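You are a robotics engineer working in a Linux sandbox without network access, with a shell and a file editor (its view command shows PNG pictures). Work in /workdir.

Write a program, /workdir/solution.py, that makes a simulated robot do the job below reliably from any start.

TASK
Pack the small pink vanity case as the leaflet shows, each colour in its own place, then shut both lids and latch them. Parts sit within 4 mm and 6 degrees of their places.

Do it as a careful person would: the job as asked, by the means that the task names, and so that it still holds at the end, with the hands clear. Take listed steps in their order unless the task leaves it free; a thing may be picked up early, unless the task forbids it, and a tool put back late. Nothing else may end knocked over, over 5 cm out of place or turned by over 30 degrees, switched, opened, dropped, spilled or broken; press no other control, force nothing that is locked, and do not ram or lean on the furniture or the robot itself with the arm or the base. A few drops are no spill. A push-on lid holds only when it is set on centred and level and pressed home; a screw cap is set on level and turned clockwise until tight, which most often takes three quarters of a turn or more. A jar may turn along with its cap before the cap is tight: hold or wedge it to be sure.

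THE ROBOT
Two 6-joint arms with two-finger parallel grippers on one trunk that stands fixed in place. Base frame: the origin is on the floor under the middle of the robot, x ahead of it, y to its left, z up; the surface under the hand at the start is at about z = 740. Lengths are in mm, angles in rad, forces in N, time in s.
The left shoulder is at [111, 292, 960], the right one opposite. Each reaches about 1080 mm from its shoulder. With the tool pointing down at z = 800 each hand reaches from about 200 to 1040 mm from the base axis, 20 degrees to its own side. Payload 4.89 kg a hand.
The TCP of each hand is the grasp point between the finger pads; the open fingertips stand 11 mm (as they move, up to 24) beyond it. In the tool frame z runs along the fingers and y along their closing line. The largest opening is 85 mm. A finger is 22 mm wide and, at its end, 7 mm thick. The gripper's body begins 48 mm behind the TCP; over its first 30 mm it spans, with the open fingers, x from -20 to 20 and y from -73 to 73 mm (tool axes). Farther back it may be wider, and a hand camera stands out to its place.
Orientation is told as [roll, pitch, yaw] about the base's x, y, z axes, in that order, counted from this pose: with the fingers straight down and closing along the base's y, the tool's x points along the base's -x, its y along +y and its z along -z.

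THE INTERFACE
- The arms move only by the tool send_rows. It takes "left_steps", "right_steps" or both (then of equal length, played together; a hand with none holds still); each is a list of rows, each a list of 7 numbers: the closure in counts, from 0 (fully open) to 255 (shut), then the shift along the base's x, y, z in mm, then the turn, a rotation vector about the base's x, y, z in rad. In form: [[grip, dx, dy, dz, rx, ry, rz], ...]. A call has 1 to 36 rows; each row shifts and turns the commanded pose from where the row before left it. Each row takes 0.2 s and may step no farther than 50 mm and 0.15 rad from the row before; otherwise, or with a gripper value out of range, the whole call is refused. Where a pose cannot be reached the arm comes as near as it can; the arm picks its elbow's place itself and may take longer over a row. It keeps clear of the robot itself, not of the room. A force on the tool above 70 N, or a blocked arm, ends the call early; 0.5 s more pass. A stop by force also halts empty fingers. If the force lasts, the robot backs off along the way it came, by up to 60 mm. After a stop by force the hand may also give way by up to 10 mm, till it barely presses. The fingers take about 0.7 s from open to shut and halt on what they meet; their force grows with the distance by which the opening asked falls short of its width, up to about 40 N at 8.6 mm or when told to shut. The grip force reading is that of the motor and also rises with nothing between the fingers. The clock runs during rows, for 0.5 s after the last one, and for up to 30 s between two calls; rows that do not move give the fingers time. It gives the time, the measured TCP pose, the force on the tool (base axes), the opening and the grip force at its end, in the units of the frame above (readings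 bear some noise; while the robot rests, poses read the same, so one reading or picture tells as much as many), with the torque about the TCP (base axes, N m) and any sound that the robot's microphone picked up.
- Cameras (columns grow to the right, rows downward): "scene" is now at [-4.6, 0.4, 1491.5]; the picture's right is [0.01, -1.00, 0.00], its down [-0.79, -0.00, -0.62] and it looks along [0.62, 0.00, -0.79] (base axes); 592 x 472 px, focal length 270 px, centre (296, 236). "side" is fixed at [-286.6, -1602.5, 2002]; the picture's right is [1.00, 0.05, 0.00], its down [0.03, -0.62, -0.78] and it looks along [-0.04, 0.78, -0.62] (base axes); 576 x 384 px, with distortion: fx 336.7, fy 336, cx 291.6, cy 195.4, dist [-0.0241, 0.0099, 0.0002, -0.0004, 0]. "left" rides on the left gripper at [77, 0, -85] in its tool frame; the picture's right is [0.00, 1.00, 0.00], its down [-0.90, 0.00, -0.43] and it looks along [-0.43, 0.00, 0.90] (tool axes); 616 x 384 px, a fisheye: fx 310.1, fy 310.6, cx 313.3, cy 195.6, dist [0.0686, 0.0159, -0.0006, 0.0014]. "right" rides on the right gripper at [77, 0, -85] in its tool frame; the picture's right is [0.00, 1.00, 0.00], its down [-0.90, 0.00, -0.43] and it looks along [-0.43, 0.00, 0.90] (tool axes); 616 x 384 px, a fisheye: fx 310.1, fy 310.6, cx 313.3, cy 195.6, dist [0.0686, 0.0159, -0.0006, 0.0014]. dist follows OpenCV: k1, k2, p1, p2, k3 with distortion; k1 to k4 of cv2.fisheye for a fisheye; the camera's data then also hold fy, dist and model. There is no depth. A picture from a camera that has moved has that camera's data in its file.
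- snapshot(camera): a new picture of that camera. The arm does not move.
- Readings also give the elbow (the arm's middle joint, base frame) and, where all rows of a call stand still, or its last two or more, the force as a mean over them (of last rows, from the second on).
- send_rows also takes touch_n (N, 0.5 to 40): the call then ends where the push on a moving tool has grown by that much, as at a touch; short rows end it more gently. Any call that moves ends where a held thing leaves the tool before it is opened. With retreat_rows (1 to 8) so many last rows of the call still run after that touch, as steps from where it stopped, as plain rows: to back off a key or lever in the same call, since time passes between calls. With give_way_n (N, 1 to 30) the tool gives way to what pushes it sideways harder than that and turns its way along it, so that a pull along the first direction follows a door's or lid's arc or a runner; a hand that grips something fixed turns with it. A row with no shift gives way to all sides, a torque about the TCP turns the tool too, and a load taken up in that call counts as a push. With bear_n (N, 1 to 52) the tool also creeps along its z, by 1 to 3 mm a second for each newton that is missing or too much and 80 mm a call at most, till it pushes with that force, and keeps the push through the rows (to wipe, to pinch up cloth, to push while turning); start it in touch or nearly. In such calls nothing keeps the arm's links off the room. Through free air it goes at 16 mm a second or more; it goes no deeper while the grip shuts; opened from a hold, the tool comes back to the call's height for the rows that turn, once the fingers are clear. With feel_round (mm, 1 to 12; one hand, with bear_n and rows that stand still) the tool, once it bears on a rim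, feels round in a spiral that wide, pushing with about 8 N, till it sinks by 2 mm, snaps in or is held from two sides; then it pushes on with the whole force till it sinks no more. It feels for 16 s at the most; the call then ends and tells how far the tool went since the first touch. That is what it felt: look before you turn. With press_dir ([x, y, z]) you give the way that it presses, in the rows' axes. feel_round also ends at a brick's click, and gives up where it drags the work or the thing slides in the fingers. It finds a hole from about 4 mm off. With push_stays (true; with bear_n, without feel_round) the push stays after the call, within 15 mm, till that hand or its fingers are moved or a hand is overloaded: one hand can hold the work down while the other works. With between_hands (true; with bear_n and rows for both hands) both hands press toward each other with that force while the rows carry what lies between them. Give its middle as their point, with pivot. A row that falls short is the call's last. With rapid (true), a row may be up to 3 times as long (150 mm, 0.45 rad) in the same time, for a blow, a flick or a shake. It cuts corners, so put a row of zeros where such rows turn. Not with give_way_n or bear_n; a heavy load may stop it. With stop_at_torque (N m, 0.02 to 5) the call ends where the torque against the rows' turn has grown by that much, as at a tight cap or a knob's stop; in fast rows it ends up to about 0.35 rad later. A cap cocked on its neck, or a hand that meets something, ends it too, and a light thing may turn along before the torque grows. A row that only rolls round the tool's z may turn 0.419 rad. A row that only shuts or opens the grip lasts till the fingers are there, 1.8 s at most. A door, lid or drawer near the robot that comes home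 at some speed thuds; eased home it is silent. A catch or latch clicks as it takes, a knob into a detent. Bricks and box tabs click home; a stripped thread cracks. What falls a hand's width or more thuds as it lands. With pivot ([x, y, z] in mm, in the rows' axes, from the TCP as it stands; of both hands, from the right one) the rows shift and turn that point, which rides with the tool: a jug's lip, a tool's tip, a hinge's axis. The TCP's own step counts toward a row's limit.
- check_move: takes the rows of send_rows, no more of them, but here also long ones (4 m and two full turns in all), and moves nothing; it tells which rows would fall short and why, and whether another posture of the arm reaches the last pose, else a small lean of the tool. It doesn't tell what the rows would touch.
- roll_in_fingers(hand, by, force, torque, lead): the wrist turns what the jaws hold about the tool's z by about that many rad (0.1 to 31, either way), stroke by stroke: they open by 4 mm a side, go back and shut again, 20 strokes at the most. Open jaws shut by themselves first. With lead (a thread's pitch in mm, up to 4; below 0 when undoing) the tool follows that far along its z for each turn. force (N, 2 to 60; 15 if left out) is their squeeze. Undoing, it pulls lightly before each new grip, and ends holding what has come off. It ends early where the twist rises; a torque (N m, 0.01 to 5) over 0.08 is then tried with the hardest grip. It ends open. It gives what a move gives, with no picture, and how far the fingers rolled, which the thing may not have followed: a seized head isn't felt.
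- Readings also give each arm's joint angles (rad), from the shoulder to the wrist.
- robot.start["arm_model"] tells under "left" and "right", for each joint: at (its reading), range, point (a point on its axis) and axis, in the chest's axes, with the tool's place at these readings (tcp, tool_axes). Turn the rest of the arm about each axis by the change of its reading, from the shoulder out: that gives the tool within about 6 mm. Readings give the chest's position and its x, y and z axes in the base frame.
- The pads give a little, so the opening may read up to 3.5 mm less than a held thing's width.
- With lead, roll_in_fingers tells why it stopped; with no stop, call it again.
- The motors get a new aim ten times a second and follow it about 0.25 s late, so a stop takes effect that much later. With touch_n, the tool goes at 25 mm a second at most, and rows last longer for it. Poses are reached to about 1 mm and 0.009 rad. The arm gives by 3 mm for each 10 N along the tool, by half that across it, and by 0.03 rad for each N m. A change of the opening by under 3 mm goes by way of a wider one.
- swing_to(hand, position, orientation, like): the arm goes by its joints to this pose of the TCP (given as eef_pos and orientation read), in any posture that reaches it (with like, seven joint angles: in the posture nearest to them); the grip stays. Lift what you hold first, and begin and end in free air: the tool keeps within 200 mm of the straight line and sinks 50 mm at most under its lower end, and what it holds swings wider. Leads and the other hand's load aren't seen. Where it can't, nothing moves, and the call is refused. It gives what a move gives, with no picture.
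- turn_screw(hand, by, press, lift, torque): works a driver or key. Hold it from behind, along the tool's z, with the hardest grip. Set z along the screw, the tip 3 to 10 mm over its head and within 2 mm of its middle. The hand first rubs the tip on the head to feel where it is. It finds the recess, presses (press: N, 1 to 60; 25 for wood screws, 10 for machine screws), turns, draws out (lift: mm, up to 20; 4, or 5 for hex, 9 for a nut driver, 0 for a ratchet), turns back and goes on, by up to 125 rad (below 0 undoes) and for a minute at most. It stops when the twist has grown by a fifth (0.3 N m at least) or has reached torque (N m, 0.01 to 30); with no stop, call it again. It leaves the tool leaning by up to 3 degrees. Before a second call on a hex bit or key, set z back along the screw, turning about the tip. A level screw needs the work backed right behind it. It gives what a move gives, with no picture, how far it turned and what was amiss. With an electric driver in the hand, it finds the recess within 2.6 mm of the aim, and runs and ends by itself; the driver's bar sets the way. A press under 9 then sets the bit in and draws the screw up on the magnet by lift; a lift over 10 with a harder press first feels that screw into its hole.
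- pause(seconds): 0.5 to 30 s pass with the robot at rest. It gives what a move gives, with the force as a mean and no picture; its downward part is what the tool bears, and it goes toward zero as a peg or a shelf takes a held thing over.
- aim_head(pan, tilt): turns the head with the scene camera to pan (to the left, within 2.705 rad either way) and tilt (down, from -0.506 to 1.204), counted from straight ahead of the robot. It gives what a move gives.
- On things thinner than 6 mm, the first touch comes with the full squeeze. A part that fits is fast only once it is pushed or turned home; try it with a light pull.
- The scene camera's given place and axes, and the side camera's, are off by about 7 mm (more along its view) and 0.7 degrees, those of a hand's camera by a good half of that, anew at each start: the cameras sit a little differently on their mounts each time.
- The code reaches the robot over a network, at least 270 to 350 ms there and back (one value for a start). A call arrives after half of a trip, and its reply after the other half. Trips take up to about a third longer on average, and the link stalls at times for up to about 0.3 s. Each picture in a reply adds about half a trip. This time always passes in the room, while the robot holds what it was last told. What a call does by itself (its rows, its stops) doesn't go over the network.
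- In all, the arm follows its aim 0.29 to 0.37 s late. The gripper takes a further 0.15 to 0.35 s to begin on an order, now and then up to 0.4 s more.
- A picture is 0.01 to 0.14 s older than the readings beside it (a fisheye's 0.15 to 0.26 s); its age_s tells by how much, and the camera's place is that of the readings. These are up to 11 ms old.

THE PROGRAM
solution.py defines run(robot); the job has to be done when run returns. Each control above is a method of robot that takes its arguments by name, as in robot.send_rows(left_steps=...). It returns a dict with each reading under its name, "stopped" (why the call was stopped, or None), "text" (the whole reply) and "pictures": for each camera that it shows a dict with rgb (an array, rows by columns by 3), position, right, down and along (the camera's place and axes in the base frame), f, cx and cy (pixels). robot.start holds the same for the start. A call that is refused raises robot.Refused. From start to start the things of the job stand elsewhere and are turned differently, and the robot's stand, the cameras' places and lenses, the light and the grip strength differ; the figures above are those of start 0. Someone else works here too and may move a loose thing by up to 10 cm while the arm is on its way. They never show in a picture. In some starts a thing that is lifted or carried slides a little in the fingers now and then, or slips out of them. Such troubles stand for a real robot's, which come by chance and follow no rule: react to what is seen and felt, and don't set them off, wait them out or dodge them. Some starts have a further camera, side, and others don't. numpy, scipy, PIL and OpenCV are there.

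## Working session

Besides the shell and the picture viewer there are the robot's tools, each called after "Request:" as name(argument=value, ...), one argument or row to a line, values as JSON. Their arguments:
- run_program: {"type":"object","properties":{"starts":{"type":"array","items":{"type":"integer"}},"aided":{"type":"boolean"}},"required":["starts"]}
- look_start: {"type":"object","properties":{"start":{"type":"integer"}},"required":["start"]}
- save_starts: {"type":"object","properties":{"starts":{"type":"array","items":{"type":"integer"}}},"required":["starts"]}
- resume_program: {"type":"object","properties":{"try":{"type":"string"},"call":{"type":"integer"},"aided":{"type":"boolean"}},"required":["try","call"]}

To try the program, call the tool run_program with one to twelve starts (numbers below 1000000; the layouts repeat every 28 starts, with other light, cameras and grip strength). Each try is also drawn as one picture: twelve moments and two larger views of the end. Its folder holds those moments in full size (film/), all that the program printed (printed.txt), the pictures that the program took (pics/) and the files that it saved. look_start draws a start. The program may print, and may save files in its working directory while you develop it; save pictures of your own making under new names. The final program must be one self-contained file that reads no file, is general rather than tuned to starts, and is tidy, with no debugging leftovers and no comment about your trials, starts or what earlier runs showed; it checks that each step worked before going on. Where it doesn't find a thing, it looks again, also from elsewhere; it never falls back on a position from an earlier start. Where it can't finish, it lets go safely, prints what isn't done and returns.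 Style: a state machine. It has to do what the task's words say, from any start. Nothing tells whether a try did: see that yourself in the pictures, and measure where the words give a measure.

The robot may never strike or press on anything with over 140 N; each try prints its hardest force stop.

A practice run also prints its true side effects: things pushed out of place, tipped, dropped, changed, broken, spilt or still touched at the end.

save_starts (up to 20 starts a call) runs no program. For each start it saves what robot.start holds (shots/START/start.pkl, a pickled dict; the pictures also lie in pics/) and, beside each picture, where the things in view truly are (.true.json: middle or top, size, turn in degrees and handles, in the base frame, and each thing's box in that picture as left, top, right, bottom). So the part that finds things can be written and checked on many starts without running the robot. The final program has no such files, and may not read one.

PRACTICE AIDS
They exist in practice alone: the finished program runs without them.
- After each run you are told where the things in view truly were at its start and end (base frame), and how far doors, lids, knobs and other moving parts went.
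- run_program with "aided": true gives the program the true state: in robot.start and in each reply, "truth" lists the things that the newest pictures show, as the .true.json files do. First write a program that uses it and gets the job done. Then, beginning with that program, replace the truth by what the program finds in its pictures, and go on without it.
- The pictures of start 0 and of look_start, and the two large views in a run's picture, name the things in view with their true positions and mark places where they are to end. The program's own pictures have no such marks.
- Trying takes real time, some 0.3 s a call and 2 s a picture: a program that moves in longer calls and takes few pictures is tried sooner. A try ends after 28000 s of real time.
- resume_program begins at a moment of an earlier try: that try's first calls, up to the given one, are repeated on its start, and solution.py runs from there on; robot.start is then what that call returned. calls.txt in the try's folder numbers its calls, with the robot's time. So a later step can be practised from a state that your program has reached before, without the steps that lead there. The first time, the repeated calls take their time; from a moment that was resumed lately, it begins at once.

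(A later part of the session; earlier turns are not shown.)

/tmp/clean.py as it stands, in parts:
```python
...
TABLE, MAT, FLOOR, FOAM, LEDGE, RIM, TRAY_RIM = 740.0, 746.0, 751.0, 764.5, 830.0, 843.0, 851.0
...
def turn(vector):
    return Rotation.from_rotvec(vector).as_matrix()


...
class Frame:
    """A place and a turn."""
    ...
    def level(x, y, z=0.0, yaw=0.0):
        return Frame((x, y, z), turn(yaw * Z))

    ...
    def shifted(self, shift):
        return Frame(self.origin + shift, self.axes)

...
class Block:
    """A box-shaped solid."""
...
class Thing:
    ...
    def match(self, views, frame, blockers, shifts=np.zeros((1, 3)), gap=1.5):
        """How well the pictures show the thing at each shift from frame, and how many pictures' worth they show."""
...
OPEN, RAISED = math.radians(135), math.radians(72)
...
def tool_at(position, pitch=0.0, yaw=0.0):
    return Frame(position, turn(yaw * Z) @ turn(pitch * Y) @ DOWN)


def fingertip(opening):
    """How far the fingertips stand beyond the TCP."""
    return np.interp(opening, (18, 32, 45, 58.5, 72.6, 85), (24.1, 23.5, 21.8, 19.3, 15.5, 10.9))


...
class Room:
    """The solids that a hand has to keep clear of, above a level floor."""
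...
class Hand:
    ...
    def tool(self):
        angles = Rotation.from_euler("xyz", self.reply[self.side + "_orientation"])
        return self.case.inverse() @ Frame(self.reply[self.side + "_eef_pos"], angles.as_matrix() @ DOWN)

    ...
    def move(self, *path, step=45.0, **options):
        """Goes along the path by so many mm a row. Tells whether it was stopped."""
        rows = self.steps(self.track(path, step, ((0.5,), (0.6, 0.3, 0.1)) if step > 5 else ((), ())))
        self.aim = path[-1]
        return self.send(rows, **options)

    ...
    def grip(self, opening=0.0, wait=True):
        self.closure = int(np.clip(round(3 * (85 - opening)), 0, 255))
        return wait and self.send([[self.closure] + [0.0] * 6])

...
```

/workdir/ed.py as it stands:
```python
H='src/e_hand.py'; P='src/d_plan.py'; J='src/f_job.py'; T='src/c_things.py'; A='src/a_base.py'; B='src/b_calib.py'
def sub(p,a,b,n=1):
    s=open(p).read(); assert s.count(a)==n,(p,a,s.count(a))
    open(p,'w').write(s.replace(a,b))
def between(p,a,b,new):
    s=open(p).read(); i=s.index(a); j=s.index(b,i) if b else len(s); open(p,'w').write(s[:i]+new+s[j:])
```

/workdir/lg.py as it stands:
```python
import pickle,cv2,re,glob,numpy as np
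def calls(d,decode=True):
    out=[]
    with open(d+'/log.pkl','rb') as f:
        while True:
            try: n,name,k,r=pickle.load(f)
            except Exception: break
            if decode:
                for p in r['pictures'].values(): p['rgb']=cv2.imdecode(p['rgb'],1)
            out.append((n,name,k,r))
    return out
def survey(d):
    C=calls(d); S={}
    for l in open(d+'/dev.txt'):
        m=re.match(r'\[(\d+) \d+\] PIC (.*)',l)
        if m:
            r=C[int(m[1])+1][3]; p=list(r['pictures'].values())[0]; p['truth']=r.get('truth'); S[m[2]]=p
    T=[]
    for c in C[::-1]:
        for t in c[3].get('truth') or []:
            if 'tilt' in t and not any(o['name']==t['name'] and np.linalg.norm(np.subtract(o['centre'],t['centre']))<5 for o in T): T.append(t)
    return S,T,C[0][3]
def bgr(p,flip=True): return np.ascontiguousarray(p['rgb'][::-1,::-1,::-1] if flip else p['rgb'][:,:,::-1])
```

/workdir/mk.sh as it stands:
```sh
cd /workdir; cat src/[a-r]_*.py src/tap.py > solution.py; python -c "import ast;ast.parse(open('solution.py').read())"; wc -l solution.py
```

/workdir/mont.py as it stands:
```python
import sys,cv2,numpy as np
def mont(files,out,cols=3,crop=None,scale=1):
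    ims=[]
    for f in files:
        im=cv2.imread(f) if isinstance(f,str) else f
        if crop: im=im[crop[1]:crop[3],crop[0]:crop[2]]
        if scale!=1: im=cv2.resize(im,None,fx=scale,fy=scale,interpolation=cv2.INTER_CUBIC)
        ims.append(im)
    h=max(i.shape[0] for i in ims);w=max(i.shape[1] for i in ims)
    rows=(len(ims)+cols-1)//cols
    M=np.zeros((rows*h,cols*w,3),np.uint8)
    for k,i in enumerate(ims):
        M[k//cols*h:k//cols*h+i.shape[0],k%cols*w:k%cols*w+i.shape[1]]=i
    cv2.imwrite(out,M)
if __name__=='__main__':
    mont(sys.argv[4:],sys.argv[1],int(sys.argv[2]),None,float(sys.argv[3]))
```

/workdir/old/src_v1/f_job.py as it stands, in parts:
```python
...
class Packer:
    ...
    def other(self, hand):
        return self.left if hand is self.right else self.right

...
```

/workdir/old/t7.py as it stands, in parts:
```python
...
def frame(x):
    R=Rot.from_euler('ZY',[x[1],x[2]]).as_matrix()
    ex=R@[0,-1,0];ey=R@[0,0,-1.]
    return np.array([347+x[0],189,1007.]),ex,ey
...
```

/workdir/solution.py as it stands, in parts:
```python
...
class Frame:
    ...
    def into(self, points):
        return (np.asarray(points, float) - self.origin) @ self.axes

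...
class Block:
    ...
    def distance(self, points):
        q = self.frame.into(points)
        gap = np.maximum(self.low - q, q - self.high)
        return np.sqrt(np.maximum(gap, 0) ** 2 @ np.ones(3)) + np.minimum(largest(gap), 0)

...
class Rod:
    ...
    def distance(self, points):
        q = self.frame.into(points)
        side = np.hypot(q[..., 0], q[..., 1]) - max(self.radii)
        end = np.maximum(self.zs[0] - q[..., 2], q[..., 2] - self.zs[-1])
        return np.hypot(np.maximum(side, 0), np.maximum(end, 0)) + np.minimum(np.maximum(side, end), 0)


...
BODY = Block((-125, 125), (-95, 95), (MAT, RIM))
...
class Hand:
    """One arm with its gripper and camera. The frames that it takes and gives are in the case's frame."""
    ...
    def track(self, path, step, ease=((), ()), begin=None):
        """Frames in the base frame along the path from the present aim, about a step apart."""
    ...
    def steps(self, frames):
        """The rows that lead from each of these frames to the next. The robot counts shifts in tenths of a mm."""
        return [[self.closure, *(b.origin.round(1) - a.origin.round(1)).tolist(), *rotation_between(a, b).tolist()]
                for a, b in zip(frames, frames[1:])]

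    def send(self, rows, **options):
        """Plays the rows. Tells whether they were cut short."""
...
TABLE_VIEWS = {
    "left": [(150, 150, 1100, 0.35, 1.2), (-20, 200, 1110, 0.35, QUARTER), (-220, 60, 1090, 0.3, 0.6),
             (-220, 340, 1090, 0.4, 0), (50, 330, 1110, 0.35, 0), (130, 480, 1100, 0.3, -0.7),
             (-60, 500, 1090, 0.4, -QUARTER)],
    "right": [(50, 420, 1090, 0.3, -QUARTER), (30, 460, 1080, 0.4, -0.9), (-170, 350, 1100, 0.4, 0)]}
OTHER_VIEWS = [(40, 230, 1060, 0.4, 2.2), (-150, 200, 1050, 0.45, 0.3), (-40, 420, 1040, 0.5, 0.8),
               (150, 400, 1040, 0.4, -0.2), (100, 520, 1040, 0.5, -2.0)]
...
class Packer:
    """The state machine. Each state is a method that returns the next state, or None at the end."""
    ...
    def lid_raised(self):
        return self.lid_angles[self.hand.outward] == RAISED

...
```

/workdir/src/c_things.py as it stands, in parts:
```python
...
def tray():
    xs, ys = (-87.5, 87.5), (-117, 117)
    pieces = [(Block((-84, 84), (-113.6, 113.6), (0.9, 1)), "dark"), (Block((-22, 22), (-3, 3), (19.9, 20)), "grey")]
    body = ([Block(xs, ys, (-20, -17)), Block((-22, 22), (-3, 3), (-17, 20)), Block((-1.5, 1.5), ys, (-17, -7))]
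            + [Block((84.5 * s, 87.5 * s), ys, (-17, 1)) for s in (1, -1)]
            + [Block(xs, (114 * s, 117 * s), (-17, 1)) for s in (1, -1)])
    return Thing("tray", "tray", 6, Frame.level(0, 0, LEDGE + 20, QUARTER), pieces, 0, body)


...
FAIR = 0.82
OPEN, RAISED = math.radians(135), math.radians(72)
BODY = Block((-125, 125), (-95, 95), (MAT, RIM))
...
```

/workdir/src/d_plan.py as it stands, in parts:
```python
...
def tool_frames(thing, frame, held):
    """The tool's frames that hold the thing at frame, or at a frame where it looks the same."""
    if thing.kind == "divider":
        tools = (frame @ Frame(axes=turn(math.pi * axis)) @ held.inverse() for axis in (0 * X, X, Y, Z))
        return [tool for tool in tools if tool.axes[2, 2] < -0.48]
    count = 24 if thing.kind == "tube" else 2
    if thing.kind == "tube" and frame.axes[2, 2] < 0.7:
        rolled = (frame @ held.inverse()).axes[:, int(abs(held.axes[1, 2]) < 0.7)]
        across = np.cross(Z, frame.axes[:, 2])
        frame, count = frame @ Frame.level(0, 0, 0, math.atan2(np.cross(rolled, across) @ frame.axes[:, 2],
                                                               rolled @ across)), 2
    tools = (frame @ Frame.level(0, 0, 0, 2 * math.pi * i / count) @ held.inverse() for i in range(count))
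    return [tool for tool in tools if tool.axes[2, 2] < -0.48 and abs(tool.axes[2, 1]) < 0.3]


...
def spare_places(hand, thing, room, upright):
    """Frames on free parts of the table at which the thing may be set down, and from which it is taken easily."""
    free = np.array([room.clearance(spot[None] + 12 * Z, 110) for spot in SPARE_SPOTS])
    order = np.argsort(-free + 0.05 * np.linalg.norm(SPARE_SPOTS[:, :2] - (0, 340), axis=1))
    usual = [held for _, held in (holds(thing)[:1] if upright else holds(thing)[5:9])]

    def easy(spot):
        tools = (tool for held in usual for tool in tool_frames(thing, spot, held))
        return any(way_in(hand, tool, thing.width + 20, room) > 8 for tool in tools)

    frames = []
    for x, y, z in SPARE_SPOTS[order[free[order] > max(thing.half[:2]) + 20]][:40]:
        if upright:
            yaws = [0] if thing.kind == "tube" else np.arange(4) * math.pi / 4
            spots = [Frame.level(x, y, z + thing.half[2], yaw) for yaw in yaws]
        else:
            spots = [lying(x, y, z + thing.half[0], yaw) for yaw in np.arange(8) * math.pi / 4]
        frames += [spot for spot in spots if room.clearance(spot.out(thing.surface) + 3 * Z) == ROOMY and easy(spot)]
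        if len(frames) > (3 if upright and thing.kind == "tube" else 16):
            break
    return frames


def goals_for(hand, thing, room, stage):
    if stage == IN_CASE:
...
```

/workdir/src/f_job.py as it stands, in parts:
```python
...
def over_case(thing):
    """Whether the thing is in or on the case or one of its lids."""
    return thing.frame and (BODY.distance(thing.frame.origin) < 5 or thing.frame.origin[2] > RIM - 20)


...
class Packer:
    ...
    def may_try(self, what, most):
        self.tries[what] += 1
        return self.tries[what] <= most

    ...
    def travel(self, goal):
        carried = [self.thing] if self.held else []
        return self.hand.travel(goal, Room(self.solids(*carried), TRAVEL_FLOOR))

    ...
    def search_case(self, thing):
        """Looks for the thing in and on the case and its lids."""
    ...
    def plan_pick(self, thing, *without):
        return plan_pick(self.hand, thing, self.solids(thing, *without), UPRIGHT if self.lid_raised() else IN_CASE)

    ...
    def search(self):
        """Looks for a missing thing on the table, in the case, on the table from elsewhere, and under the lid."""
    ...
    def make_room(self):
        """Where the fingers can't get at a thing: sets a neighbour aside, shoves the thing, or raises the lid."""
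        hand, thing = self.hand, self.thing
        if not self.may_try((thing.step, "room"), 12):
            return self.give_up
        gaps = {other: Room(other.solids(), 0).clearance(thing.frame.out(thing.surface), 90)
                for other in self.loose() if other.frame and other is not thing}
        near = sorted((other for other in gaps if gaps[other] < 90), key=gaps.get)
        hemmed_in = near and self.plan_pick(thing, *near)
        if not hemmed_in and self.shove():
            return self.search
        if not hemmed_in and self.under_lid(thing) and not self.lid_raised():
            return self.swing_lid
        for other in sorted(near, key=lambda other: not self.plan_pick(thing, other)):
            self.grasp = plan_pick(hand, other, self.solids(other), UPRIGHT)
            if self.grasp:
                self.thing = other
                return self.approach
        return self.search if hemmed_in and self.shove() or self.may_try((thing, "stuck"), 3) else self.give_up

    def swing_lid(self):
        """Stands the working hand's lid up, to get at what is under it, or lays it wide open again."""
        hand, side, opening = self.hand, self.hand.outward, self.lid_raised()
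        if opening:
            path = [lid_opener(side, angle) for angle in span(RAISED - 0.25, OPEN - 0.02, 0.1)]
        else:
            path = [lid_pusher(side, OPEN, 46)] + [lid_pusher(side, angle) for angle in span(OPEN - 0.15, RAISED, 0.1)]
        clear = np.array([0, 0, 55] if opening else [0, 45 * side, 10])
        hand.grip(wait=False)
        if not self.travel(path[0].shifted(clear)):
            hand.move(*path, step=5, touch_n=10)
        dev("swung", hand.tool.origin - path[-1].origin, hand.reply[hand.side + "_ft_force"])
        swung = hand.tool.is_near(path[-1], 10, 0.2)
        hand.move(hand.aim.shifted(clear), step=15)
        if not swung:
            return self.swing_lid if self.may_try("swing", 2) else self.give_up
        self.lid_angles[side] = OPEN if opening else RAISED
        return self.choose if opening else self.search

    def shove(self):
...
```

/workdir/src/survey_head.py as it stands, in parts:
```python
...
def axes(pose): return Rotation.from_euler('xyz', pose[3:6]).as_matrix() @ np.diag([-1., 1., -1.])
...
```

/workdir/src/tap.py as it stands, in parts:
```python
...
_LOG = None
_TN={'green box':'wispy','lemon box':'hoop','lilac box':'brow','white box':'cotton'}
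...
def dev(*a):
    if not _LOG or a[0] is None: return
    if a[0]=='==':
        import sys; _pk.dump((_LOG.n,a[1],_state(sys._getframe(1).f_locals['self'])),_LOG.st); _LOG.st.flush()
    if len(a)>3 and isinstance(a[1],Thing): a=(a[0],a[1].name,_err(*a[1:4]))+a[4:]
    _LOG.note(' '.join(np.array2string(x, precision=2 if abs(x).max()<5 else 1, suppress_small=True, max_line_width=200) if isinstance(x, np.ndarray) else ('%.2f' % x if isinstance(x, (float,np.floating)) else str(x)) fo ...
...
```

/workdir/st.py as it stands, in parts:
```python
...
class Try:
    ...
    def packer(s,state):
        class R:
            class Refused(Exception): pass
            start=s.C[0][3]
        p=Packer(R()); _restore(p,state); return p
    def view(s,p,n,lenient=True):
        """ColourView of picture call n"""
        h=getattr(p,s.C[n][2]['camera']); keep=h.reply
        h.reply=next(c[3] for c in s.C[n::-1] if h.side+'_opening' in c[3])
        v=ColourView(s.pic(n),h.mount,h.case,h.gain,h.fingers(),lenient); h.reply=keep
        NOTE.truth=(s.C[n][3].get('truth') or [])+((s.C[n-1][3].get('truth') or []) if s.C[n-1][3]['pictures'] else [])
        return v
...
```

```bash
cd /workdir && cat > e3.py <<'E'
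from ed import *
sub(J,'''        gaps = {other: Room(''','''        if over_case(thing) and thing.kind != "tray" and self.may_try((thing, "loosen"), 4):
            if thing.frame.origin[1] * hand.outward > 90:
                return self.swing_lid
            if thing.kind == "box" and thing.frame.origin[2] < thing.place.origin[2] + 3:
                return self.slide
        gaps = {other: Room(''')
sub(J,'''"""Where the fingers can't get at a thing: sets a neighbour aside, shoves the thing, or raises the lid."""''',
 '''"""Where the fingers can't get at a thing: sets a neighbour aside, shifts the thing, or raises the lid."""''')
sub(J,'''"""Stands the working hand's lid up, to get at what is under it, or lays it wide open again."""''',
 '''"""Raises the working hand's lid, to get under it or tip out what is in it, or lays it wide open again."""''')
sub(J,'''        return self.choose if opening else self.search
''','''        if over_case(self.thing):
            self.thing.frame = None
            return self.choose
        return self.choose if opening else self.search

    def slide(self):
        """Lays the shut fingertips lightly on a box in the tray, and draws it to the middle of its compartment."""
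        hand, thing = self.hand, self.thing
        top = tool_at(thing.frame.origin + Z * (fingertip(0) + thing.half[2]))
        ways = ((other.place.origin - thing.frame.origin) * (1, 1, 0) for other in self.things if other.kind == "box")
        hand.grip(wait=False)
        if not self.travel(top.shifted(40 * Z)):
            hand.move(top.shifted(10 * Z), step=5, touch_n=3)
            if hand.move(top.shifted(-5 * Z), step=0.7, touch_n=2.5):
                dev("touched", hand.tool.origin - top.origin, hand.force)
                hand.move(hand.aim.shifted(min(ways, key=np.linalg.norm)), step=1, bear_n=3)
                dev("dragged", hand.tool.origin - top.origin, hand.force)
                hand.aim = hand.tool
            hand.move(hand.aim.shifted(60 * Z), step=15)
            dev("after", hand.tool.origin - hand.aim.origin)
        return self.search
''')
sub(T,'OPEN, RAISED = math.radians(135), math.radians(72)','OPEN, RAISED = math.radians(135), math.radians(45)')
sub(T,'''    body = ([Block(xs, ys, (-20, -17)), Block((-22, 22), (-3, 3), (-17, 20)), Block((-1.5, 1.5), ys, (-17, -7))]
''','''    body = ([Block(xs, ys, (-20, -17)), Block((-22, 22), (-3, 3), (-17, 20))]
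            + [Block((-1.5, 1.5), ys, (-17, -7)), Block(xs, (-1.5, 1.5), (-17, -7))]
''')
sub(T,'''    return frames


def tumble''','''    if thing.kind == "box" and floor > MAT:
        for lean in np.r_[np.outer((0.4, -0.4, 0.8, -0.8), X), np.outer((0.3, -0.3), Y)]:
            frames.append(Frame.level(x, y, floor + abs(turn(lean)[2]) @ thing.half, yaw) @ Frame(axes=turn(lean)))
    return frames


def tumble''')
sub(P,'''    return [tool for tool in tools if tool.axes[2, 2] < -0.48 and abs(tool.axes[2, 1]) < 0.3]''',
'''    most_roll = 0.75 if thing.kind == "box" else 0.3
    return [tool for tool in tools if tool.axes[2, 2] < -0.48 and abs(tool.axes[2, 1]) < most_roll]''')
E
PYTHONPATH=. python e3.py && cat > t39.py <<'E'
from st import *
T=Try('runs/047_start133')
NOTE.verbose=False
for end in (72,93,114,162,183,204,227):
    s=[x for x in T.S if x[0]==end][0]; p=T.packer(s[2]); t=p.thing; t.frame=None
    ns=[n for n in range(end+1) if T.C[n][1]=='snapshot'][-5:]
    views=[T.view(p,n) for n in ns]
    p.look_from=lambda *a,**k:views
    t0=time.time(); p.search_case(t); t1=time.time()
    print(end,NOTE.lines[-1],'%.1fs'%(t1-t0))
    if t.frame:
        g=p.plan_pick(t); print('    plan',g and (round(g.cost,1),g.opening,g.away,g.tool.axes[:,2]),'%.1fs'%(time.time()-t1))
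E
export OMP_NUM_THREADS=1 OPENBLAS_NUM_THREADS=1; python t39.py
```

```text
72 found inside lemon box at [-52.3 111.5 853. ] ERR [-0.3 -0.5  0. ] tilt 45.4/45 dyaw 0.1 0.90 6.4s
    plan None 0.1s
93 found inside lemon box at [-38.7  62.4 852.3] ERR [0.3 0.4 0.3] tilt 24.6/25 dyaw -0.3 0.95 6.9s
    plan (np.float64(23.0), 72, array([ -0.04, -22.88,  50.01]), array([ 0.  ,  0.42, -0.91])) 0.7s
114 found inside lemon box at [-40.   34.6 841.6] ERR [ 0.  -0.4 -0.4] tilt 0.9/0 dyaw 0.4 0.79 5.4s
    plan (np.float64(26.6), 72, array([ 0.,  0., 15.]), array([-0.  , -0.01, -1.  ])) 0.7s
162 found inside white box at [-50.7 105.3 856.7] ERR [ 0.3  0.3 -0.3] tilt 6.5/7 dyaw -0.2 0.91 5.5s
    plan None 0.2s
183 found inside white box at [-52.4 101.9 855.1] ERR [-0.4 -0.1  0.1] tilt 22.1/22 dyaw -0.2 0.83 6.0s
    plan None 0.2s
204 found inside white box at [-56.5  58.5 853.1] ERR [-0.5  0.5 -0.9] tilt 29.1/30 dyaw 0.1 0.94 5.5s
    plan (np.float64(25.3), 72, array([ 0.,  0., 15.]), array([-0.01,  0.49, -0.87])) 0.8s
227 found inside white box at [-55.6  54.8 852.1] ERR [-0.6 -0.2 -0.9] tilt 25.7/27 dyaw -0.0 0.92 5.7s
    plan (np.float64(26.1), 62, array([ 0.,  0., 15.]), array([-0.01,  0.43, -0.9 ])) 0.8s
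```

```bash
cd /workdir && cat > box_tail.py <<'E'

import random as _rnd
_move,_carry,_survey,_choose,_search=Hand.move,Packer.carry,Packer.survey,Packer.choose,Packer.search
_D={'y':None,'n':0,'skip':False}
def _m(self,*path,step=45.0,**o):
    if _D['y'] is not None:
        fr=self.track(path,step,((0.5,),(0.6,0.3,0.1))); rows=self.steps(fr)
        k=next((i for i,f in enumerate(fr) if BODY.distance(self.case.into(f.origin)*(1,1,0)+800*Z)<100 and self.case.into(f.origin)[1]<_D['y']),len(rows)-3); _D['y']=None
        rows=([[60 if i>=k-1 else r[0]]+r[1:] for i,r in enumerate(rows)]+[[60]+[0.]*6]*3)[:k+3]
        self.closure=60; self.send(rows); self.aim=self.tool; return False
    return _move(self,*path,step=step,**o)
def _c(self):
    t=self.thing
    if t.kind=='box' and self.tries[t,'devdrop']<2 and not self.lid_raised():
        _D['n']+=1; self.tries[t,'devdrop']+=1
        for key in (t,(t,'loosen'),(t,'search'),(t,'stuck'),('box','room')): self.tries[key]=0
        _D['y']=_rnd.Random(int(self.right.mount[0]*1e6)+_D['n']).uniform(0,200); dev('DEVDROP',t.name,_D['y'])
    return _carry(self)
def _sv(self,poses):
    if _D['skip'] and poses is not OTHER_VIEWS: self.thing.score=0; return
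    _survey(self,TABLE_VIEWS['left'] if _D['skip'] else poses)
def _se(p):
    C=p.left.case.origin; t=p.thing; seen={}; _n=_LOG.put
    _D['skip']=t.kind=='box' and p.tries[t,'devdrop']
    def put(name,k,r):
        _n(name,k,r)
        for x in r.get('truth') or []:
            if r['pictures'] and (_TN.get(t.name,'zzz') in x['name'] or x['name']=='small vanity case'): seen[tuple(x['centre'])]=x
    _LOG.put=put; r=_search(p); _LOG.put=_n; _D['skip']=False
    for x in seen.values(): dev('LANDED',x['name'],np.array(x['centre'])-C,'tilt',x['tilt'],'yaw',x['yaw'])
    return r
def _ch(self):
    due=self.due()
    if due and due[0].kind=='tray': self.inspected=True
    elif not self.lid_raised() and self.inspected and not any(self.tries[t,'devdrop'] for t in due) and _D['n']>=6 or _LOG.n>900: return None
    elif _D['n']>=6 and not any(self.tries[t,'devdrop'] for t in due) and not self.inspected: return self.inspect
    return _choose(self)
def _due(self):
    w=[t for t in self.things if not t.packed and t.kind in('tray','box')]
    return [t for t in w if t.step==w[0].step]
Hand.move,Packer.carry,Packer.survey,Packer.choose,Packer.search,Packer.due=_m,_c,_sv,_ch,_se,_due
_c.__name__,_ch.__name__,_se.__name__='carry','choose','search'
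print=lambda *a:dev('PRINT',*[str(x)[-110:] for x in a])
E
sh mk.sh && cat box_tail.py >> solution.py
```

```text
1874 solution.py
```

Request:
run_program(
  starts=[100,101,102,103,104,105,106,107],
  aided=true,
)

```text
start 100: the program ran to its end; ended at 1197 s after 693 calls; force stops 0; side effects: none; picture: runs/050_start100/film.png
truly, at the start (base frame, mm): case divider middle [596.0, -317.0, 776.0], turned -90.0 degrees; case divider middle [634.0, -317.0, 776.0], turned -90.0 degrees; matte lip colour middle [619.0, 242.0, 782.0], turned 58.0 degrees; matte lip colour middle [512.0, 347.0, 782.0], turned -5.0 degrees; matte lip colour middle [638.0, 401.0, 782.0], turned 129.0 degrees; matte lip colour middle [300.0, 357.0, 776.0], turned 83.0 degrees; nail lacquer middle [389.0, 333.0, 782.0], turned -124.0 degrees; nail lacquer middle [398.0, 543.0, 776.0], turned -97.0 degrees; nail lacquer middle [315.0, 506.0, 776.0], turned 9.0 degrees; skin tint middle [797.0, 445.0, 776.0], turned -104.0 degrees; skin tint middle [409.0, 236.0, 782.0], turned 142.0 degrees; small lift-out tray middle [430.0, -381.0, 766.0], turned 7.0 degrees; wispy lash box middle [567.0, 474.0, 754.0], turned -64.0 degrees; cotton pad box middle [593.0, 346.0, 756.0], turned -90.0 degrees; brow palette middle [812.0, 232.0, 750.0], turned 90.0 degrees; hoop earring box middle [510.0, 236.0, 756.0], turned -76.0 degrees
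truly, at the end (base frame, mm): case divider middle [596.0, -317.0, 776.0], turned -90.0 degrees; case divider middle [634.0, -317.0, 776.0], turned -90.0 degrees; matte lip colour middle [698.0, 530.0, 776.0], turned -152.0 degrees; matte lip colour middle [512.0, 347.0, 782.0], turned -5.0 degrees; matte lip colour middle [638.0, 401.0, 782.0], turned 129.0 degrees; matte lip colour middle [300.0, 357.0, 776.0], turned 83.0 degrees; nail lacquer middle [389.0, 333.0, 782.0], turned -124.0 degrees; nail lacquer middle [398.0, 543.0, 776.0], turned -97.0 degrees; nail lacquer middle [315.0, 506.0, 776.0], turned 9.0 degrees; skin tint middle [797.0, 445.0, 776.0], turned -104.0 degrees; skin tint middle [557.0, 495.0, 776.0], turned -143.0 degrees; small lift-out tray middle [483.0, 5.0, 849.0], turned 90.0 degrees; wispy lash box middle [540.0, 47.0, 842.0], turned -90.0 degrees; cotton pad box middle [425.0, -38.0, 842.0], turned -90.0 degrees; brow palette middle [679.0, 49.0, 766.0], turned -159.0 degrees; hoop earring box middle [540.0, -38.0, 842.0], turned -91.0 degrees

start 101: the program ran to its end; ended at 663 s after 386 calls; force stops 0; side effects: none; picture: runs/050_start101/film.png
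truly, at the start (base frame, mm): case divider middle [546.0, -367.0, 776.0], turned -90.0 degrees; case divider middle [584.0, -367.0, 776.0], turned -90.0 degrees; matte lip colour middle [482.0, 474.0, 776.0], turned -99.0 degrees; matte lip colour middle [387.0, 347.0, 782.0], turned 134.0 degrees; matte lip colour middle [309.0, 447.0, 751.0], turned 174.0 degrees; matte lip colour middle [646.0, 224.0, 751.0], turned -90.0 degrees; nail lacquer middle [246.0, 217.0, 776.0], turned 44.0 degrees; nail lacquer middle [421.0, 470.0, 776.0], turned 157.0 degrees; nail lacquer middle [399.0, 287.0, 782.0], turned 103.0 degrees; skin tint middle [633.0, 313.0, 776.0], turned -170.0 degrees; skin tint middle [290.0, 97.0, 782.0], turned 2.0 degrees; small lift-out tray middle [395.0, -404.0, 766.0], turned -98.0 degrees; wispy lash box middle [595.0, 431.0, 754.0], turned 38.0 degrees; cotton pad box middle [513.0, 322.0, 756.0], turned 103.0 degrees; brow palette middle [457.0, 197.0, 756.0], turned -173.0 degrees; hoop earring box middle [365.0, 174.0, 756.0], turned 75.0 degrees
truly, at the end (base frame, mm): case divider middle [546.0, -367.0, 776.0], turned -90.0 degrees; case divider middle [584.0, -367.0, 776.0], turned -90.0 degrees; matte lip colour middle [482.0, 474.0, 776.0], turned -99.0 degrees; matte lip colour middle [387.0, 347.0, 782.0], turned 134.0 degrees; matte lip colour middle [309.0, 447.0, 751.0], turned 174.0 degrees; matte lip colour middle [646.0, 224.0, 751.0], turned -90.0 degrees; nail lacquer middle [246.0, 217.0, 776.0], turned 44.0 degrees; nail lacquer middle [421.0, 470.0, 776.0], turned 157.0 degrees; nail lacquer middle [399.0, 287.0, 782.0], turned 103.0 degrees; skin tint middle [633.0, 313.0, 776.0], turned -170.0 degrees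; skin tint middle [290.0, 97.0, 782.0], turned 2.0 degrees; small lift-out tray middle [435.0, -45.0, 849.0], turned 90.0 degrees; wispy lash box middle [492.0, -4.0, 842.0], turned 90.0 degrees; cotton pad box middle [377.0, -88.0, 842.0], turned 90.0 degrees; brow palette middle [377.0, -1.0, 842.0], turned -90.0 degrees; hoop earring box middle [365.0, 174.0, 756.0], turned 75.0 degrees

start 102: the program ran to its end; ended at 794 s after 457 calls; force stops 0; side effects: none; picture: runs/050_start102/film.png
truly, at the start (base frame, mm): case divider middle [696.0, -367.0, 776.0], turned -90.0 degrees; case divider middle [734.0, -367.0, 776.0], turned -90.0 degrees; matte lip colour middle [402.0, 301.0, 776.0], turned -106.0 degrees; matte lip colour middle [436.0, 89.0, 782.0], turned 148.0 degrees; matte lip colour middle [597.0, 289.0, 782.0], turned -88.0 degrees; matte lip colour middle [665.0, 192.0, 782.0], turned 99.0 degrees; nail lacquer middle [398.0, 234.0, 776.0], turned 156.0 degrees; nail lacquer middle [617.0, 469.0, 776.0], turned 48.0 degrees; nail lacquer middle [588.0, 160.0, 782.0], turned 13.0 degrees; skin tint middle [545.0, 469.0, 776.0], turned 48.0 degrees; skin tint middle [455.0, 314.0, 782.0], turned 70.0 degrees; small lift-out tray middle [513.0, -391.0, 766.0], turned 23.0 degrees; wispy lash box middle [753.0, 418.0, 755.0], turned 175.0 degrees; cotton pad box middle [693.0, 296.0, 756.0], turned -90.0 degrees; brow palette middle [848.0, 254.0, 750.0], turned -100.0 degrees; hoop earring box middle [534.0, 286.0, 756.0], turned -82.0 degrees
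truly, at the end (base frame, mm): case divider middle [696.0, -367.0, 776.0], turned -90.0 degrees; case divider middle [734.0, -367.0, 776.0], turned -90.0 degrees; matte lip colour middle [402.0, 301.0, 776.0], turned -106.0 degrees; matte lip colour middle [436.0, 89.0, 782.0], turned 148.0 degrees; matte lip colour middle [597.0, 289.0, 782.0], turned -88.0 degrees; matte lip colour middle [665.0, 192.0, 782.0], turned 99.0 degrees; nail lacquer middle [398.0, 234.0, 776.0], turned 156.0 degrees; nail lacquer middle [617.0, 469.0, 776.0], turned 48.0 degrees; nail lacquer middle [588.0, 160.0, 782.0], turned 13.0 degrees; skin tint middle [545.0, 469.0, 776.0], turned 48.0 degrees; skin tint middle [455.0, 314.0, 782.0], turned 70.0 degrees; small lift-out tray middle [584.0, -46.0, 849.0], turned 90.0 degrees; wispy lash box middle [641.0, -3.0, 842.0], turned -90.0 degrees; cotton pad box middle [525.0, -87.0, 842.0], turned -90.0 degrees; brow palette middle [525.0, -3.0, 842.0], turned -90.0 degrees; hoop earring box middle [641.0, -89.0, 842.0], turned -90.0 degrees
truly, parts that move: vanity case plain lid turns from 0 (shut) to 135 (open) degrees: 135 at the start, 44.1 to 135 on the way, 120.6 at the end; vanity case handle lid turns from 0 (shut) to 135 (open) degrees: 135 at the start, 135 to 135 on the way, 135 at the end; vanity case front latch turns from 0 (shut) to 120 (open) degrees: 120 at the start, 120 to 120 on the way, 120 at the end

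start 103: the program ran to its end; ended at 1080 s after 626 calls; force stops 0; side effects: none; picture: runs/050_start103/film.png
truly, at the start (base frame, mm): case divider middle [596.0, -417.0, 776.0], turned -90.0 degrees; case divider middle [634.0, -417.0, 776.0], turned -90.0 degrees; matte lip colour middle [295.0, 222.0, 776.0], turned 38.0 degrees; matte lip colour middle [579.0, 291.0, 782.0], turned -134.0 degrees; matte lip colour middle [315.0, -78.0, 782.0], turned 160.0 degrees; matte lip colour middle [336.0, 399.0, 751.0], turned 180.0 degrees; nail lacquer middle [417.0, 402.0, 776.0], turned -105.0 degrees; nail lacquer middle [765.0, 342.0, 776.0], turned 130.0 degrees; nail lacquer middle [719.0, 298.0, 754.0], turned -82.0 degrees; skin tint middle [325.0, 47.0, 782.0], turned -51.0 degrees; skin tint middle [465.0, 264.0, 782.0], turned -174.0 degrees; small lift-out tray middle [432.0, -508.0, 766.0], turned 86.0 degrees; wispy lash box middle [549.0, 381.0, 754.0], turned 42.0 degrees; cotton pad box middle [712.0, 203.0, 750.0], turned -170.0 degrees; brow palette middle [593.0, 169.0, 756.0], turned -90.0 degrees; hoop earring box middle [405.0, 180.0, 756.0], turned 90.0 degrees
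truly, at the end (base frame, mm): case divider middle [596.0, -417.0, 776.0], turned -90.0 degrees; case divider middle [634.0, -417.0, 776.0], turned -90.0 degrees; matte lip colour middle [295.0, 222.0, 776.0], turned 38.0 degrees; matte lip colour middle [579.0, 291.0, 782.0], turned -134.0 degrees; matte lip colour middle [315.0, -78.0, 782.0], turned 160.0 degrees; matte lip colour middle [336.0, 399.0, 751.0], turned 180.0 degrees; nail lacquer middle [417.0, 402.0, 776.0], turned -105.0 degrees; nail lacquer middle [765.0, 342.0, 776.0], turned 130.0 degrees; nail lacquer middle [719.0, 298.0, 754.0], turned -82.0 degrees; skin tint middle [325.0, 47.0, 782.0], turned -51.0 degrees; skin tint middle [465.0, 264.0, 782.0], turned -174.0 degrees; small lift-out tray middle [480.0, -95.0, 849.0], turned -90.0 degrees; wispy lash box middle [541.0, -53.0, 842.0], turned 90.0 degrees; cotton pad box middle [425.0, -138.0, 842.0], turned -90.0 degrees; brow palette middle [427.0, -53.0, 842.0], turned -90.0 degrees; hoop earring box middle [539.0, -137.0, 842.0], turned 90.0 degrees

start 104: the program ran to its end; ended at 630 s after 355 calls; force stops 0; side effects: none; picture: runs/050_start104/film.png
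truly, at the start (base frame, mm): case divider middle [746.0, -367.0, 776.0], turned -90.0 degrees; case divider middle [784.0, -367.0, 776.0], turned -90.0 degrees; matte lip colour middle [450.0, 281.0, 776.0], turned -153.0 degrees; matte lip colour middle [673.0, 473.0, 776.0], turned -166.0 degrees; matte lip colour middle [740.0, 195.0, 782.0], turned 157.0 degrees; matte lip colour middle [616.0, 309.0, 782.0], turned -148.0 degrees; nail lacquer middle [791.0, 66.0, 782.0], turned 29.0 degrees; nail lacquer middle [881.0, 298.0, 776.0], turned 68.0 degrees; nail lacquer middle [553.0, 196.0, 782.0], turned 34.0 degrees; skin tint middle [554.0, 497.0, 776.0], turned -25.0 degrees; skin tint middle [671.0, 375.0, 782.0], turned -130.0 degrees; small lift-out tray middle [593.0, -413.0, 766.0], turned -7.0 degrees; wispy lash box middle [486.0, 375.0, 756.0], turned -151.0 degrees; cotton pad box middle [800.0, 272.0, 756.0], turned -169.0 degrees; brow palette middle [653.0, 206.0, 756.0], turned 50.0 degrees; hoop earring box middle [479.0, 109.0, 756.0], turned 180.0 degrees
truly, at the end (base frame, mm): case divider middle [746.0, -367.0, 776.0], turned -90.0 degrees; case divider middle [784.0, -367.0, 776.0], turned -90.0 degrees; matte lip colour middle [450.0, 281.0, 776.0], turned -153.0 degrees; matte lip colour middle [673.0, 473.0, 776.0], turned -166.0 degrees; matte lip colour middle [740.0, 195.0, 782.0], turned 157.0 degrees; matte lip colour middle [616.0, 309.0, 782.0], turned -148.0 degrees; nail lacquer middle [791.0, 66.0, 782.0], turned 29.0 degrees; nail lacquer middle [881.0, 298.0, 776.0], turned 68.0 degrees; nail lacquer middle [553.0, 196.0, 782.0], turned 34.0 degrees; skin tint middle [554.0, 497.0, 776.0], turned -25.0 degrees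; skin tint middle [671.0, 375.0, 782.0], turned -130.0 degrees; small lift-out tray middle [633.0, -47.0, 849.0], turned 90.0 degrees; wispy lash box middle [691.0, -2.0, 842.0], turned -90.0 degrees; cotton pad box middle [576.0, -88.0, 842.0], turned -91.0 degrees; brow palette middle [576.0, -3.0, 842.0], turned 92.0 degrees; hoop earring box middle [479.0, 109.0, 756.0], turned 180.0 degrees

start 105: the program ran to its end; ended at 703 s after 404 calls; force stops 0; side effects: none; picture: runs/050_start105/film.png
truly, at the start (base frame, mm): case divider middle [646.0, -467.0, 776.0], turned -90.0 degrees; case divider middle [684.0, -467.0, 776.0], turned -90.0 degrees; matte lip colour middle [433.0, 303.0, 782.0], turned 28.0 degrees; matte lip colour middle [472.0, 346.0, 776.0], turned -176.0 degrees; matte lip colour middle [433.0, 129.0, 782.0], turned -88.0 degrees; matte lip colour middle [372.0, -50.0, 782.0], turned 48.0 degrees; nail lacquer middle [778.0, 342.0, 776.0], turned 65.0 degrees; nail lacquer middle [496.0, 409.0, 776.0], turned -139.0 degrees; nail lacquer middle [488.0, 197.0, 782.0], turned 129.0 degrees; skin tint middle [359.0, 350.0, 776.0], turned -147.0 degrees; skin tint middle [579.0, 258.0, 782.0], turned -94.0 degrees; small lift-out tray middle [516.0, -450.0, 766.0], turned -176.0 degrees; wispy lash box middle [521.0, 95.0, 756.0], turned -92.0 degrees; cotton pad box middle [643.0, 196.0, 756.0], turned -90.0 degrees; brow palette middle [643.0, 119.0, 756.0], turned -90.0 degrees; hoop earring box middle [809.0, 175.0, 750.0], turned -55.0 degrees
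truly, at the end (base frame, mm): case divider middle [646.0, -467.0, 776.0], turned -90.0 degrees; case divider middle [684.0, -467.0, 776.0], turned -90.0 degrees; matte lip colour middle [433.0, 303.0, 782.0], turned 28.0 degrees; matte lip colour middle [472.0, 346.0, 776.0], turned -176.0 degrees; matte lip colour middle [433.0, 129.0, 782.0], turned -88.0 degrees; matte lip colour middle [372.0, -50.0, 782.0], turned 48.0 degrees; nail lacquer middle [778.0, 342.0, 776.0], turned 65.0 degrees; nail lacquer middle [496.0, 409.0, 776.0], turned -139.0 degrees; nail lacquer middle [488.0, 197.0, 782.0], turned 129.0 degrees; skin tint middle [359.0, 350.0, 776.0], turned -147.0 degrees; skin tint middle [579.0, 258.0, 782.0], turned -94.0 degrees; small lift-out tray middle [534.0, -148.0, 849.0], turned -90.0 degrees; wispy lash box middle [521.0, 95.0, 756.0], turned -92.0 degrees; cotton pad box middle [475.0, -188.0, 842.0], turned -90.0 degrees; brow palette middle [474.0, -102.0, 842.0], turned 89.0 degrees; hoop earring box middle [590.0, -188.0, 842.0], turned -90.0 degrees

start 106: the program ran to its end; ended at 718 s after 372 calls; force stops 0; side effects: none; picture: runs/050_start106/film.png
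truly, at the start (base frame, mm): case divider middle [696.0, -267.0, 776.0], turned -90.0 degrees; case divider middle [734.0, -267.0, 776.0], turned -90.0 degrees; matte lip colour middle [415.0, 122.0, 782.0], turned 3.0 degrees; matte lip colour middle [452.0, 296.0, 782.0], turned -91.0 degrees; matte lip colour middle [621.0, 445.0, 782.0], turned -100.0 degrees; matte lip colour middle [503.0, 592.0, 776.0], turned -131.0 degrees; nail lacquer middle [800.0, 367.0, 776.0], turned 170.0 degrees; nail lacquer middle [382.0, 179.0, 776.0], turned -119.0 degrees; nail lacquer middle [432.0, 440.0, 782.0], turned 103.0 degrees; skin tint middle [453.0, 368.0, 782.0], turned 29.0 degrees; skin tint middle [439.0, 568.0, 776.0], turned 30.0 degrees; small lift-out tray middle [541.0, -316.0, 766.0], turned 162.0 degrees; wispy lash box middle [738.0, 502.0, 756.0], turned -121.0 degrees; cotton pad box middle [693.0, 396.0, 756.0], turned -90.0 degrees; brow palette middle [683.0, 285.0, 756.0], turned 15.0 degrees; hoop earring box middle [569.0, 290.0, 756.0], turned 95.0 degrees
truly, at the end (base frame, mm): case divider middle [696.0, -267.0, 776.0], turned -90.0 degrees; case divider middle [734.0, -267.0, 776.0], turned -90.0 degrees; matte lip colour middle [415.0, 122.0, 782.0], turned 3.0 degrees; matte lip colour middle [452.0, 296.0, 782.0], turned -91.0 degrees; matte lip colour middle [621.0, 445.0, 782.0], turned -100.0 degrees; matte lip colour middle [503.0, 592.0, 776.0], turned -131.0 degrees; nail lacquer middle [800.0, 367.0, 776.0], turned 170.0 degrees; nail lacquer middle [382.0, 179.0, 776.0], turned -119.0 degrees; nail lacquer middle [432.0, 440.0, 782.0], turned 103.0 degrees; skin tint middle [453.0, 368.0, 782.0], turned 29.0 degrees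; skin tint middle [439.0, 568.0, 776.0], turned 30.0 degrees; small lift-out tray middle [583.0, 54.0, 849.0], turned -90.0 degrees; wispy lash box middle [642.0, 87.0, 842.0], turned -88.0 degrees; cotton pad box middle [604.0, 115.0, 862.0], turned 90.0 degrees; brow palette middle [576.0, 136.0, 873.0], turned -89.0 degrees; hoop earring box middle [569.0, 290.0, 756.0], turned 95.0 degrees

start 107: the program ran to its end; ended at 663 s after 379 calls; force stops 0; side effects: none; picture: runs/050_start107/film.png
truly, at the start (base frame, mm): case divider middle [546.0, -367.0, 776.0], turned -90.0 degrees; case divider middle [584.0, -367.0, 776.0], turned -90.0 degrees; matte lip colour middle [319.0, 468.0, 776.0], turned 136.0 degrees; matte lip colour middle [353.0, 185.0, 782.0], turned 2.0 degrees; matte lip colour middle [473.0, 364.0, 782.0], turned 175.0 degrees; matte lip colour middle [549.0, 352.0, 782.0], turned -131.0 degrees; nail lacquer middle [460.0, 457.0, 776.0], turned -39.0 degrees; nail lacquer middle [268.0, 152.0, 782.0], turned -59.0 degrees; nail lacquer middle [585.0, 151.0, 782.0], turned 148.0 degrees; skin tint middle [573.0, 445.0, 776.0], turned -176.0 degrees; skin tint middle [392.0, 474.0, 776.0], turned -64.0 degrees; small lift-out tray middle [381.0, -446.0, 766.0], turned -76.0 degrees; wispy lash box middle [647.0, 319.0, 753.0], turned 91.0 degrees; cotton pad box middle [543.0, 296.0, 756.0], turned -90.0 degrees; brow palette middle [543.0, 219.0, 756.0], turned -90.0 degrees; hoop earring box middle [426.0, 258.0, 756.0], turned 126.0 degrees
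truly, at the end (base frame, mm): case divider middle [546.0, -367.0, 776.0], turned -90.0 degrees; case divider middle [584.0, -367.0, 776.0], turned -90.0 degrees; matte lip colour middle [319.0, 468.0, 776.0], turned 136.0 degrees; matte lip colour middle [353.0, 185.0, 782.0], turned 2.0 degrees; matte lip colour middle [473.0, 364.0, 782.0], turned 175.0 degrees; matte lip colour middle [549.0, 352.0, 782.0], turned -131.0 degrees; nail lacquer middle [460.0, 457.0, 776.0], turned -39.0 degrees; nail lacquer middle [268.0, 152.0, 782.0], turned -59.0 degrees; nail lacquer middle [585.0, 151.0, 782.0], turned 148.0 degrees; skin tint middle [573.0, 445.0, 776.0], turned -176.0 degrees; skin tint middle [392.0, 474.0, 776.0], turned -64.0 degrees; small lift-out tray middle [433.0, -45.0, 849.0], turned 90.0 degrees; wispy lash box middle [490.0, -3.0, 842.0], turned -90.0 degrees; cotton pad box middle [375.0, -88.0, 842.0], turned -90.0 degrees; brow palette middle [543.0, 219.0, 756.0], turned -90.0 degrees; hoop earring box middle [491.0, -88.0, 842.0], turned -90.0 degrees
```

```bash
cd /workdir && cat > bs.py <<'E'
import sys,glob,re
for d in sorted(glob.glob('runs/%s*'%sys.argv[1])):
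    o=d
    for l in open(d+'/dev.txt'):
        n=l[1:].split()[0]; t=re.sub(r' +',' ',l.split('] ',1)[-1].strip())
        if t.startswith('DEVDROP'): o+='\n [%s] %s:'%(n,t.split()[1])
        elif t.startswith('LANDED') and 'vanity' not in t:
            m=re.search(r'\[(.*)\] tilt (\S+) yaw (\S+)',t); o+=' (%s t%s y%d)'%(','.join('%.0f'%float(x) for x in m[1].split()),m[2],float(m[3])%180-90)
        elif t.startswith('found inside') and 'box' in t:
            m=re.search(r'ERR \[(.*)\] tilt (\S+)/(\S+) dyaw (\S+) (\S+)',t)
            if m and float(m[5])>0.57 and (max(abs(float(x)) for x in m[1].split())>3 or abs(float(m[2])-float(m[3]))>5): o+=' BADFIT%s'%m[5]
        elif re.match('== (slide|swing_lid|give_up|lift|check|inspect)',t) and 'tray' not in t: o+=' '+t.split()[1][:5]+('@'+n if 'sw' in t or 'sli' in t else '')
    print(o)
E
python bs.py 050; grep -h "touched\|dragged\|after\|swung" runs/050*/dev.txt | grep -v STOP | cut -c1-100 | head -40
```

```text
runs/050_start100 lift
 [107] green: (58,111,853 t45 y0) swing@126 swing@131 (57,59,851 t23 y0) lift
 [158] green: (57,58,851 t22 y1) lift check lift
 [204] white: (-41,6,865 t21 y2) lift
 [230] white: (-41,6,865 t20 y2) lift check lift
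 [278] lilac: (198,81,791 t96 y-81) lift lift (-6,248,756 t0 y24) lift
 [388] lemon: (122,271,756 t0 y3) lift
 [435] lemon: (130,271,756 t0 y2) lift check (198,81,791 t96 y-81) (198,81,791 t96 y-81) lift (196,44,766 t90 y-69) (196,44,766 t90 y-69) (196,44,766 t90 y-69) give_
runs/050_start101 lift
 [109] green: (63,42,842 t0 y-12) lift
 [135] green: (63,36,842 t0 y-7) lift check lift
 [183] white: (-13,92,860 t9 y6) lift
 [209] white: (-43,26,862 t24 y6) lift check lift
 [256] lilac: (-25,112,853 t45 y0) swing@275 swing@280 (-26,78,859 t21 y5) lift
 [307] lilac: (-40,62,855 t21 y8) lift check inspe lift check inspe
runs/050_start102 lift
 [107] white: (-24,54,848 t8 y2) lift
 [133] white: (-23,47,848 t8 y5) lift check lift
 [181] lilac: (-58,41,842 t0 y-2) lift
 [207] green: (59,148,866 t45 y-90) lift
 [233] green: (42,66,856 t18 y-34) lift check lift
 [280] lemon: (19,111,853 t45 y0) swing@299 swing@304 (18,81,860 t23 y-1) lift
 [331] lemon: (16,88,860 t5 y2) lift check inspe lift check lift
 [409] lilac: (-58,40,842 t0 y-4) lift check inspe
runs/050_start103 lift (124,517,750 t0 y-62) lift
 [137] green: (60,55,842 t0 y-1) lift
 [163] green: (60,54,842 t0 y0) slide@182 (58,42,842 t0 y0) lift
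 [210] white: BADFIT0.62 (148,521,750 t0 y-3) slide@229 BADFIT0.67 (148,521,750 t0 y-3) slide@251 BADFIT0.70 (148,521,750 t0 y-3) lift
 [280] lemon: (118,476,761 t27 y-3) lift
 [327] lilac: (-20,111,855 t28 y0) swing@346 swing@351 (-22,78,859 t20 y6) lift
 [378] lilac: (-26,75,858 t19 y10) lift check lift
 [425] lemon: (130,474,760 t26 y-3) lift check inspe lift check (148,521,750 t0 y-3) lift
 [559] white: (-50,-36,848 t12 y-31) lift lift check inspe
runs/050_start104 lift
 [107] green: (55,45,842 t0 y-1) lift
 [133] green: (55,47,842 t0 y0) lift check lift
 [181] lilac: (-33,112,856 t18 y0) swing@200 swing@205 (-34,69,857 t17 y7) lift
 [232] lilac: (-57,53,842 t0 y2) slide@251 (-56,42,842 t0 y2) lift
 [279] white: (12,71,862 t5 y-30) lift
 [305] white: (4,65,862 t0 y-31) lift check inspe
runs/050_start105 lift
 [107] lemon: (75,-22,847 t10 y2) lift
 [133] lemon: (75,-29,842 t0 y2) lift check lift
 [180] white: (-40,8,865 t21 y3) lift
 [206] white: (-40,7,865 t21 y4) lift check lift
 [254] lilac: (56,134,853 t45 y0) swing@273 swing@278 BADFIT0.90 (56,63,852 t155 y0) lift
 [305] lilac: BADFIT0.87 (-38,49,847 t174 y8) lift check inspe lift check lift check inspe
runs/050_start106 lift
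 [109] green: (78,94,860 t3 y-45) lift
 [135] green: (77,92,860 t5 y-44) lift check lift
 [183] white: BADFIT0.61 (23,134,853 t45 y0) swing@202 swing@207 (23,64,862 t180 y2) lift
 [255] lilac: (-5,129,864 t63 y0) swing@274 swing@279 BADFIT0.80 (-5,109,858 t148 y0) swing@299 swing@304 BADFIT0.90 (-6,81,873 t154 y1) BADFIT0.91 (-6,81,873 t154 y1) BADFIT0.90 (-6,81,873 t154 y1) BADFIT0.90 (-6,81,873 t154 y1) give_
runs/050_start107 lift
 [107] green: BADFIT0.63 (102,119,868 t52 y0) swing@126 swing@131 BADFIT0.82 (70,41,852 t169 y-21) lift
 [158] green: BADFIT0.82 (63,43,842 t180 y-1) lift check lift
 [206] lemon: (44,131,862 t59 y0) swing@225 swing@230 BADFIT0.87 (44,70,862 t176 y0) lift
 [257] lemon: BADFIT0.87 (44,70,862 t176 y-1) lift check lift
 [304] white: (-43,27,862 t24 y12) lift
 [330] white: (-52,41,846 t6 y11) lift check inspe
[130 227] swung [ 0.3   1.1  -0.54] [0.4, 1.2, 0.9]
[135 243] swung [ 0.18  0.8  -0.54] [0.1, -0.5, 0.6]
[279 485] swung [ 0.98 -0.27 -1.34] [-0.2, 1.3, 1.0]
[284 501] swung [ 0.64 -1.07 -1.44] [-0.1, -0.8, 0.5]
[303 539] swung [-0.46  0.62 -1.74] [0.2, 1.8, 0.5]
[308 555] swung [-0.05  0.43 -1.34] [-2.1, -0.5, 0.4]
[186 307] touched [ 0.43 -0.59 -0.69] [0.  0.  0.4]
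[187 310] dragged [ -1.7 -13.   -0.9] [0.2 0.6 2.8]
[188 313] after [-1.  -0.  -1.3]
[233 397] touched [ 0.2 -0.8 23.4] [0.1 0.1 1.2]
[235 410] dragged [-54.5  -9.1  23.7] [ 1.6 -0.6  3. ]
[236 412] after [-0.3 -1.3 -1.3]
[255 446] touched [-0.86 -0.3   4.04] [ 0.3 -0.3  0.3]
[257 456] dragged [-12.4  37.9 -12.8] [ 0.  -1.6  3.5]
[258 459] after [-1.   1.1  0.6]
[350 627] swung [ 1.18 -0.13 -1.24] [0.5, 1.0, 1.0]
[355 643] swung [ 2.47 -0.23 -0.44] [0.4, -0.8, 0.5]
[204 355] swung [-1.12  0.1   0.76] [-0.3, 0.8, 0.7]
[209 371] swung [-1.23 -0.7   1.16] [0.6, 0.3, 0.1]
[255 455] touched [ 1.15  0.81 -0.36] [0.  0.  0.6]
[256 458] dragged [  2.1 -10.1  -0.4] [-0.   1.4  1.3]
[257 461] after [-0.4 -0.1 -1.6]
[277 486] swung [1.66 0.91 1.86] [1.1, 1.2, 1.0]
[282 502] swung [1.23 0.81 2.06] [0.0, -0.1, -0.3]
[206 372] swung [-3.03 -3.31  1.56] [-0.6, 1.1, 0.2]
[211 388] swung [-2.55 -2.61  2.46] [0.5, 0.4, 0.1]
[278 524] swung [3.37 1.59 1.06] [-0.6, 1.2, 0.3]
[283 540] swung [1.55 1.49 0.86] [-0.4, -0.9, 0.8]
[303 588] swung [ 2.17 -0.31  1.46] [0.0, 0.0, 0.3]
[308 604] swung [3.35 0.7  1.86] [0.2, -0.6, 0.3]
[130 228] swung [ 0.45 -0.22 -0.54] [-0.4, 0.6, 0.0]
[135 244] swung [ 1.21 -0.02  0.26] [-0.5, -0.9, 0.1]
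[229 410] swung [ 0.25  0.08 -0.04] [-0.3, 1.0, 0.1]
[234 426] swung [0.21 0.08 0.26] [-0.9, -1.0, -0.3]
```

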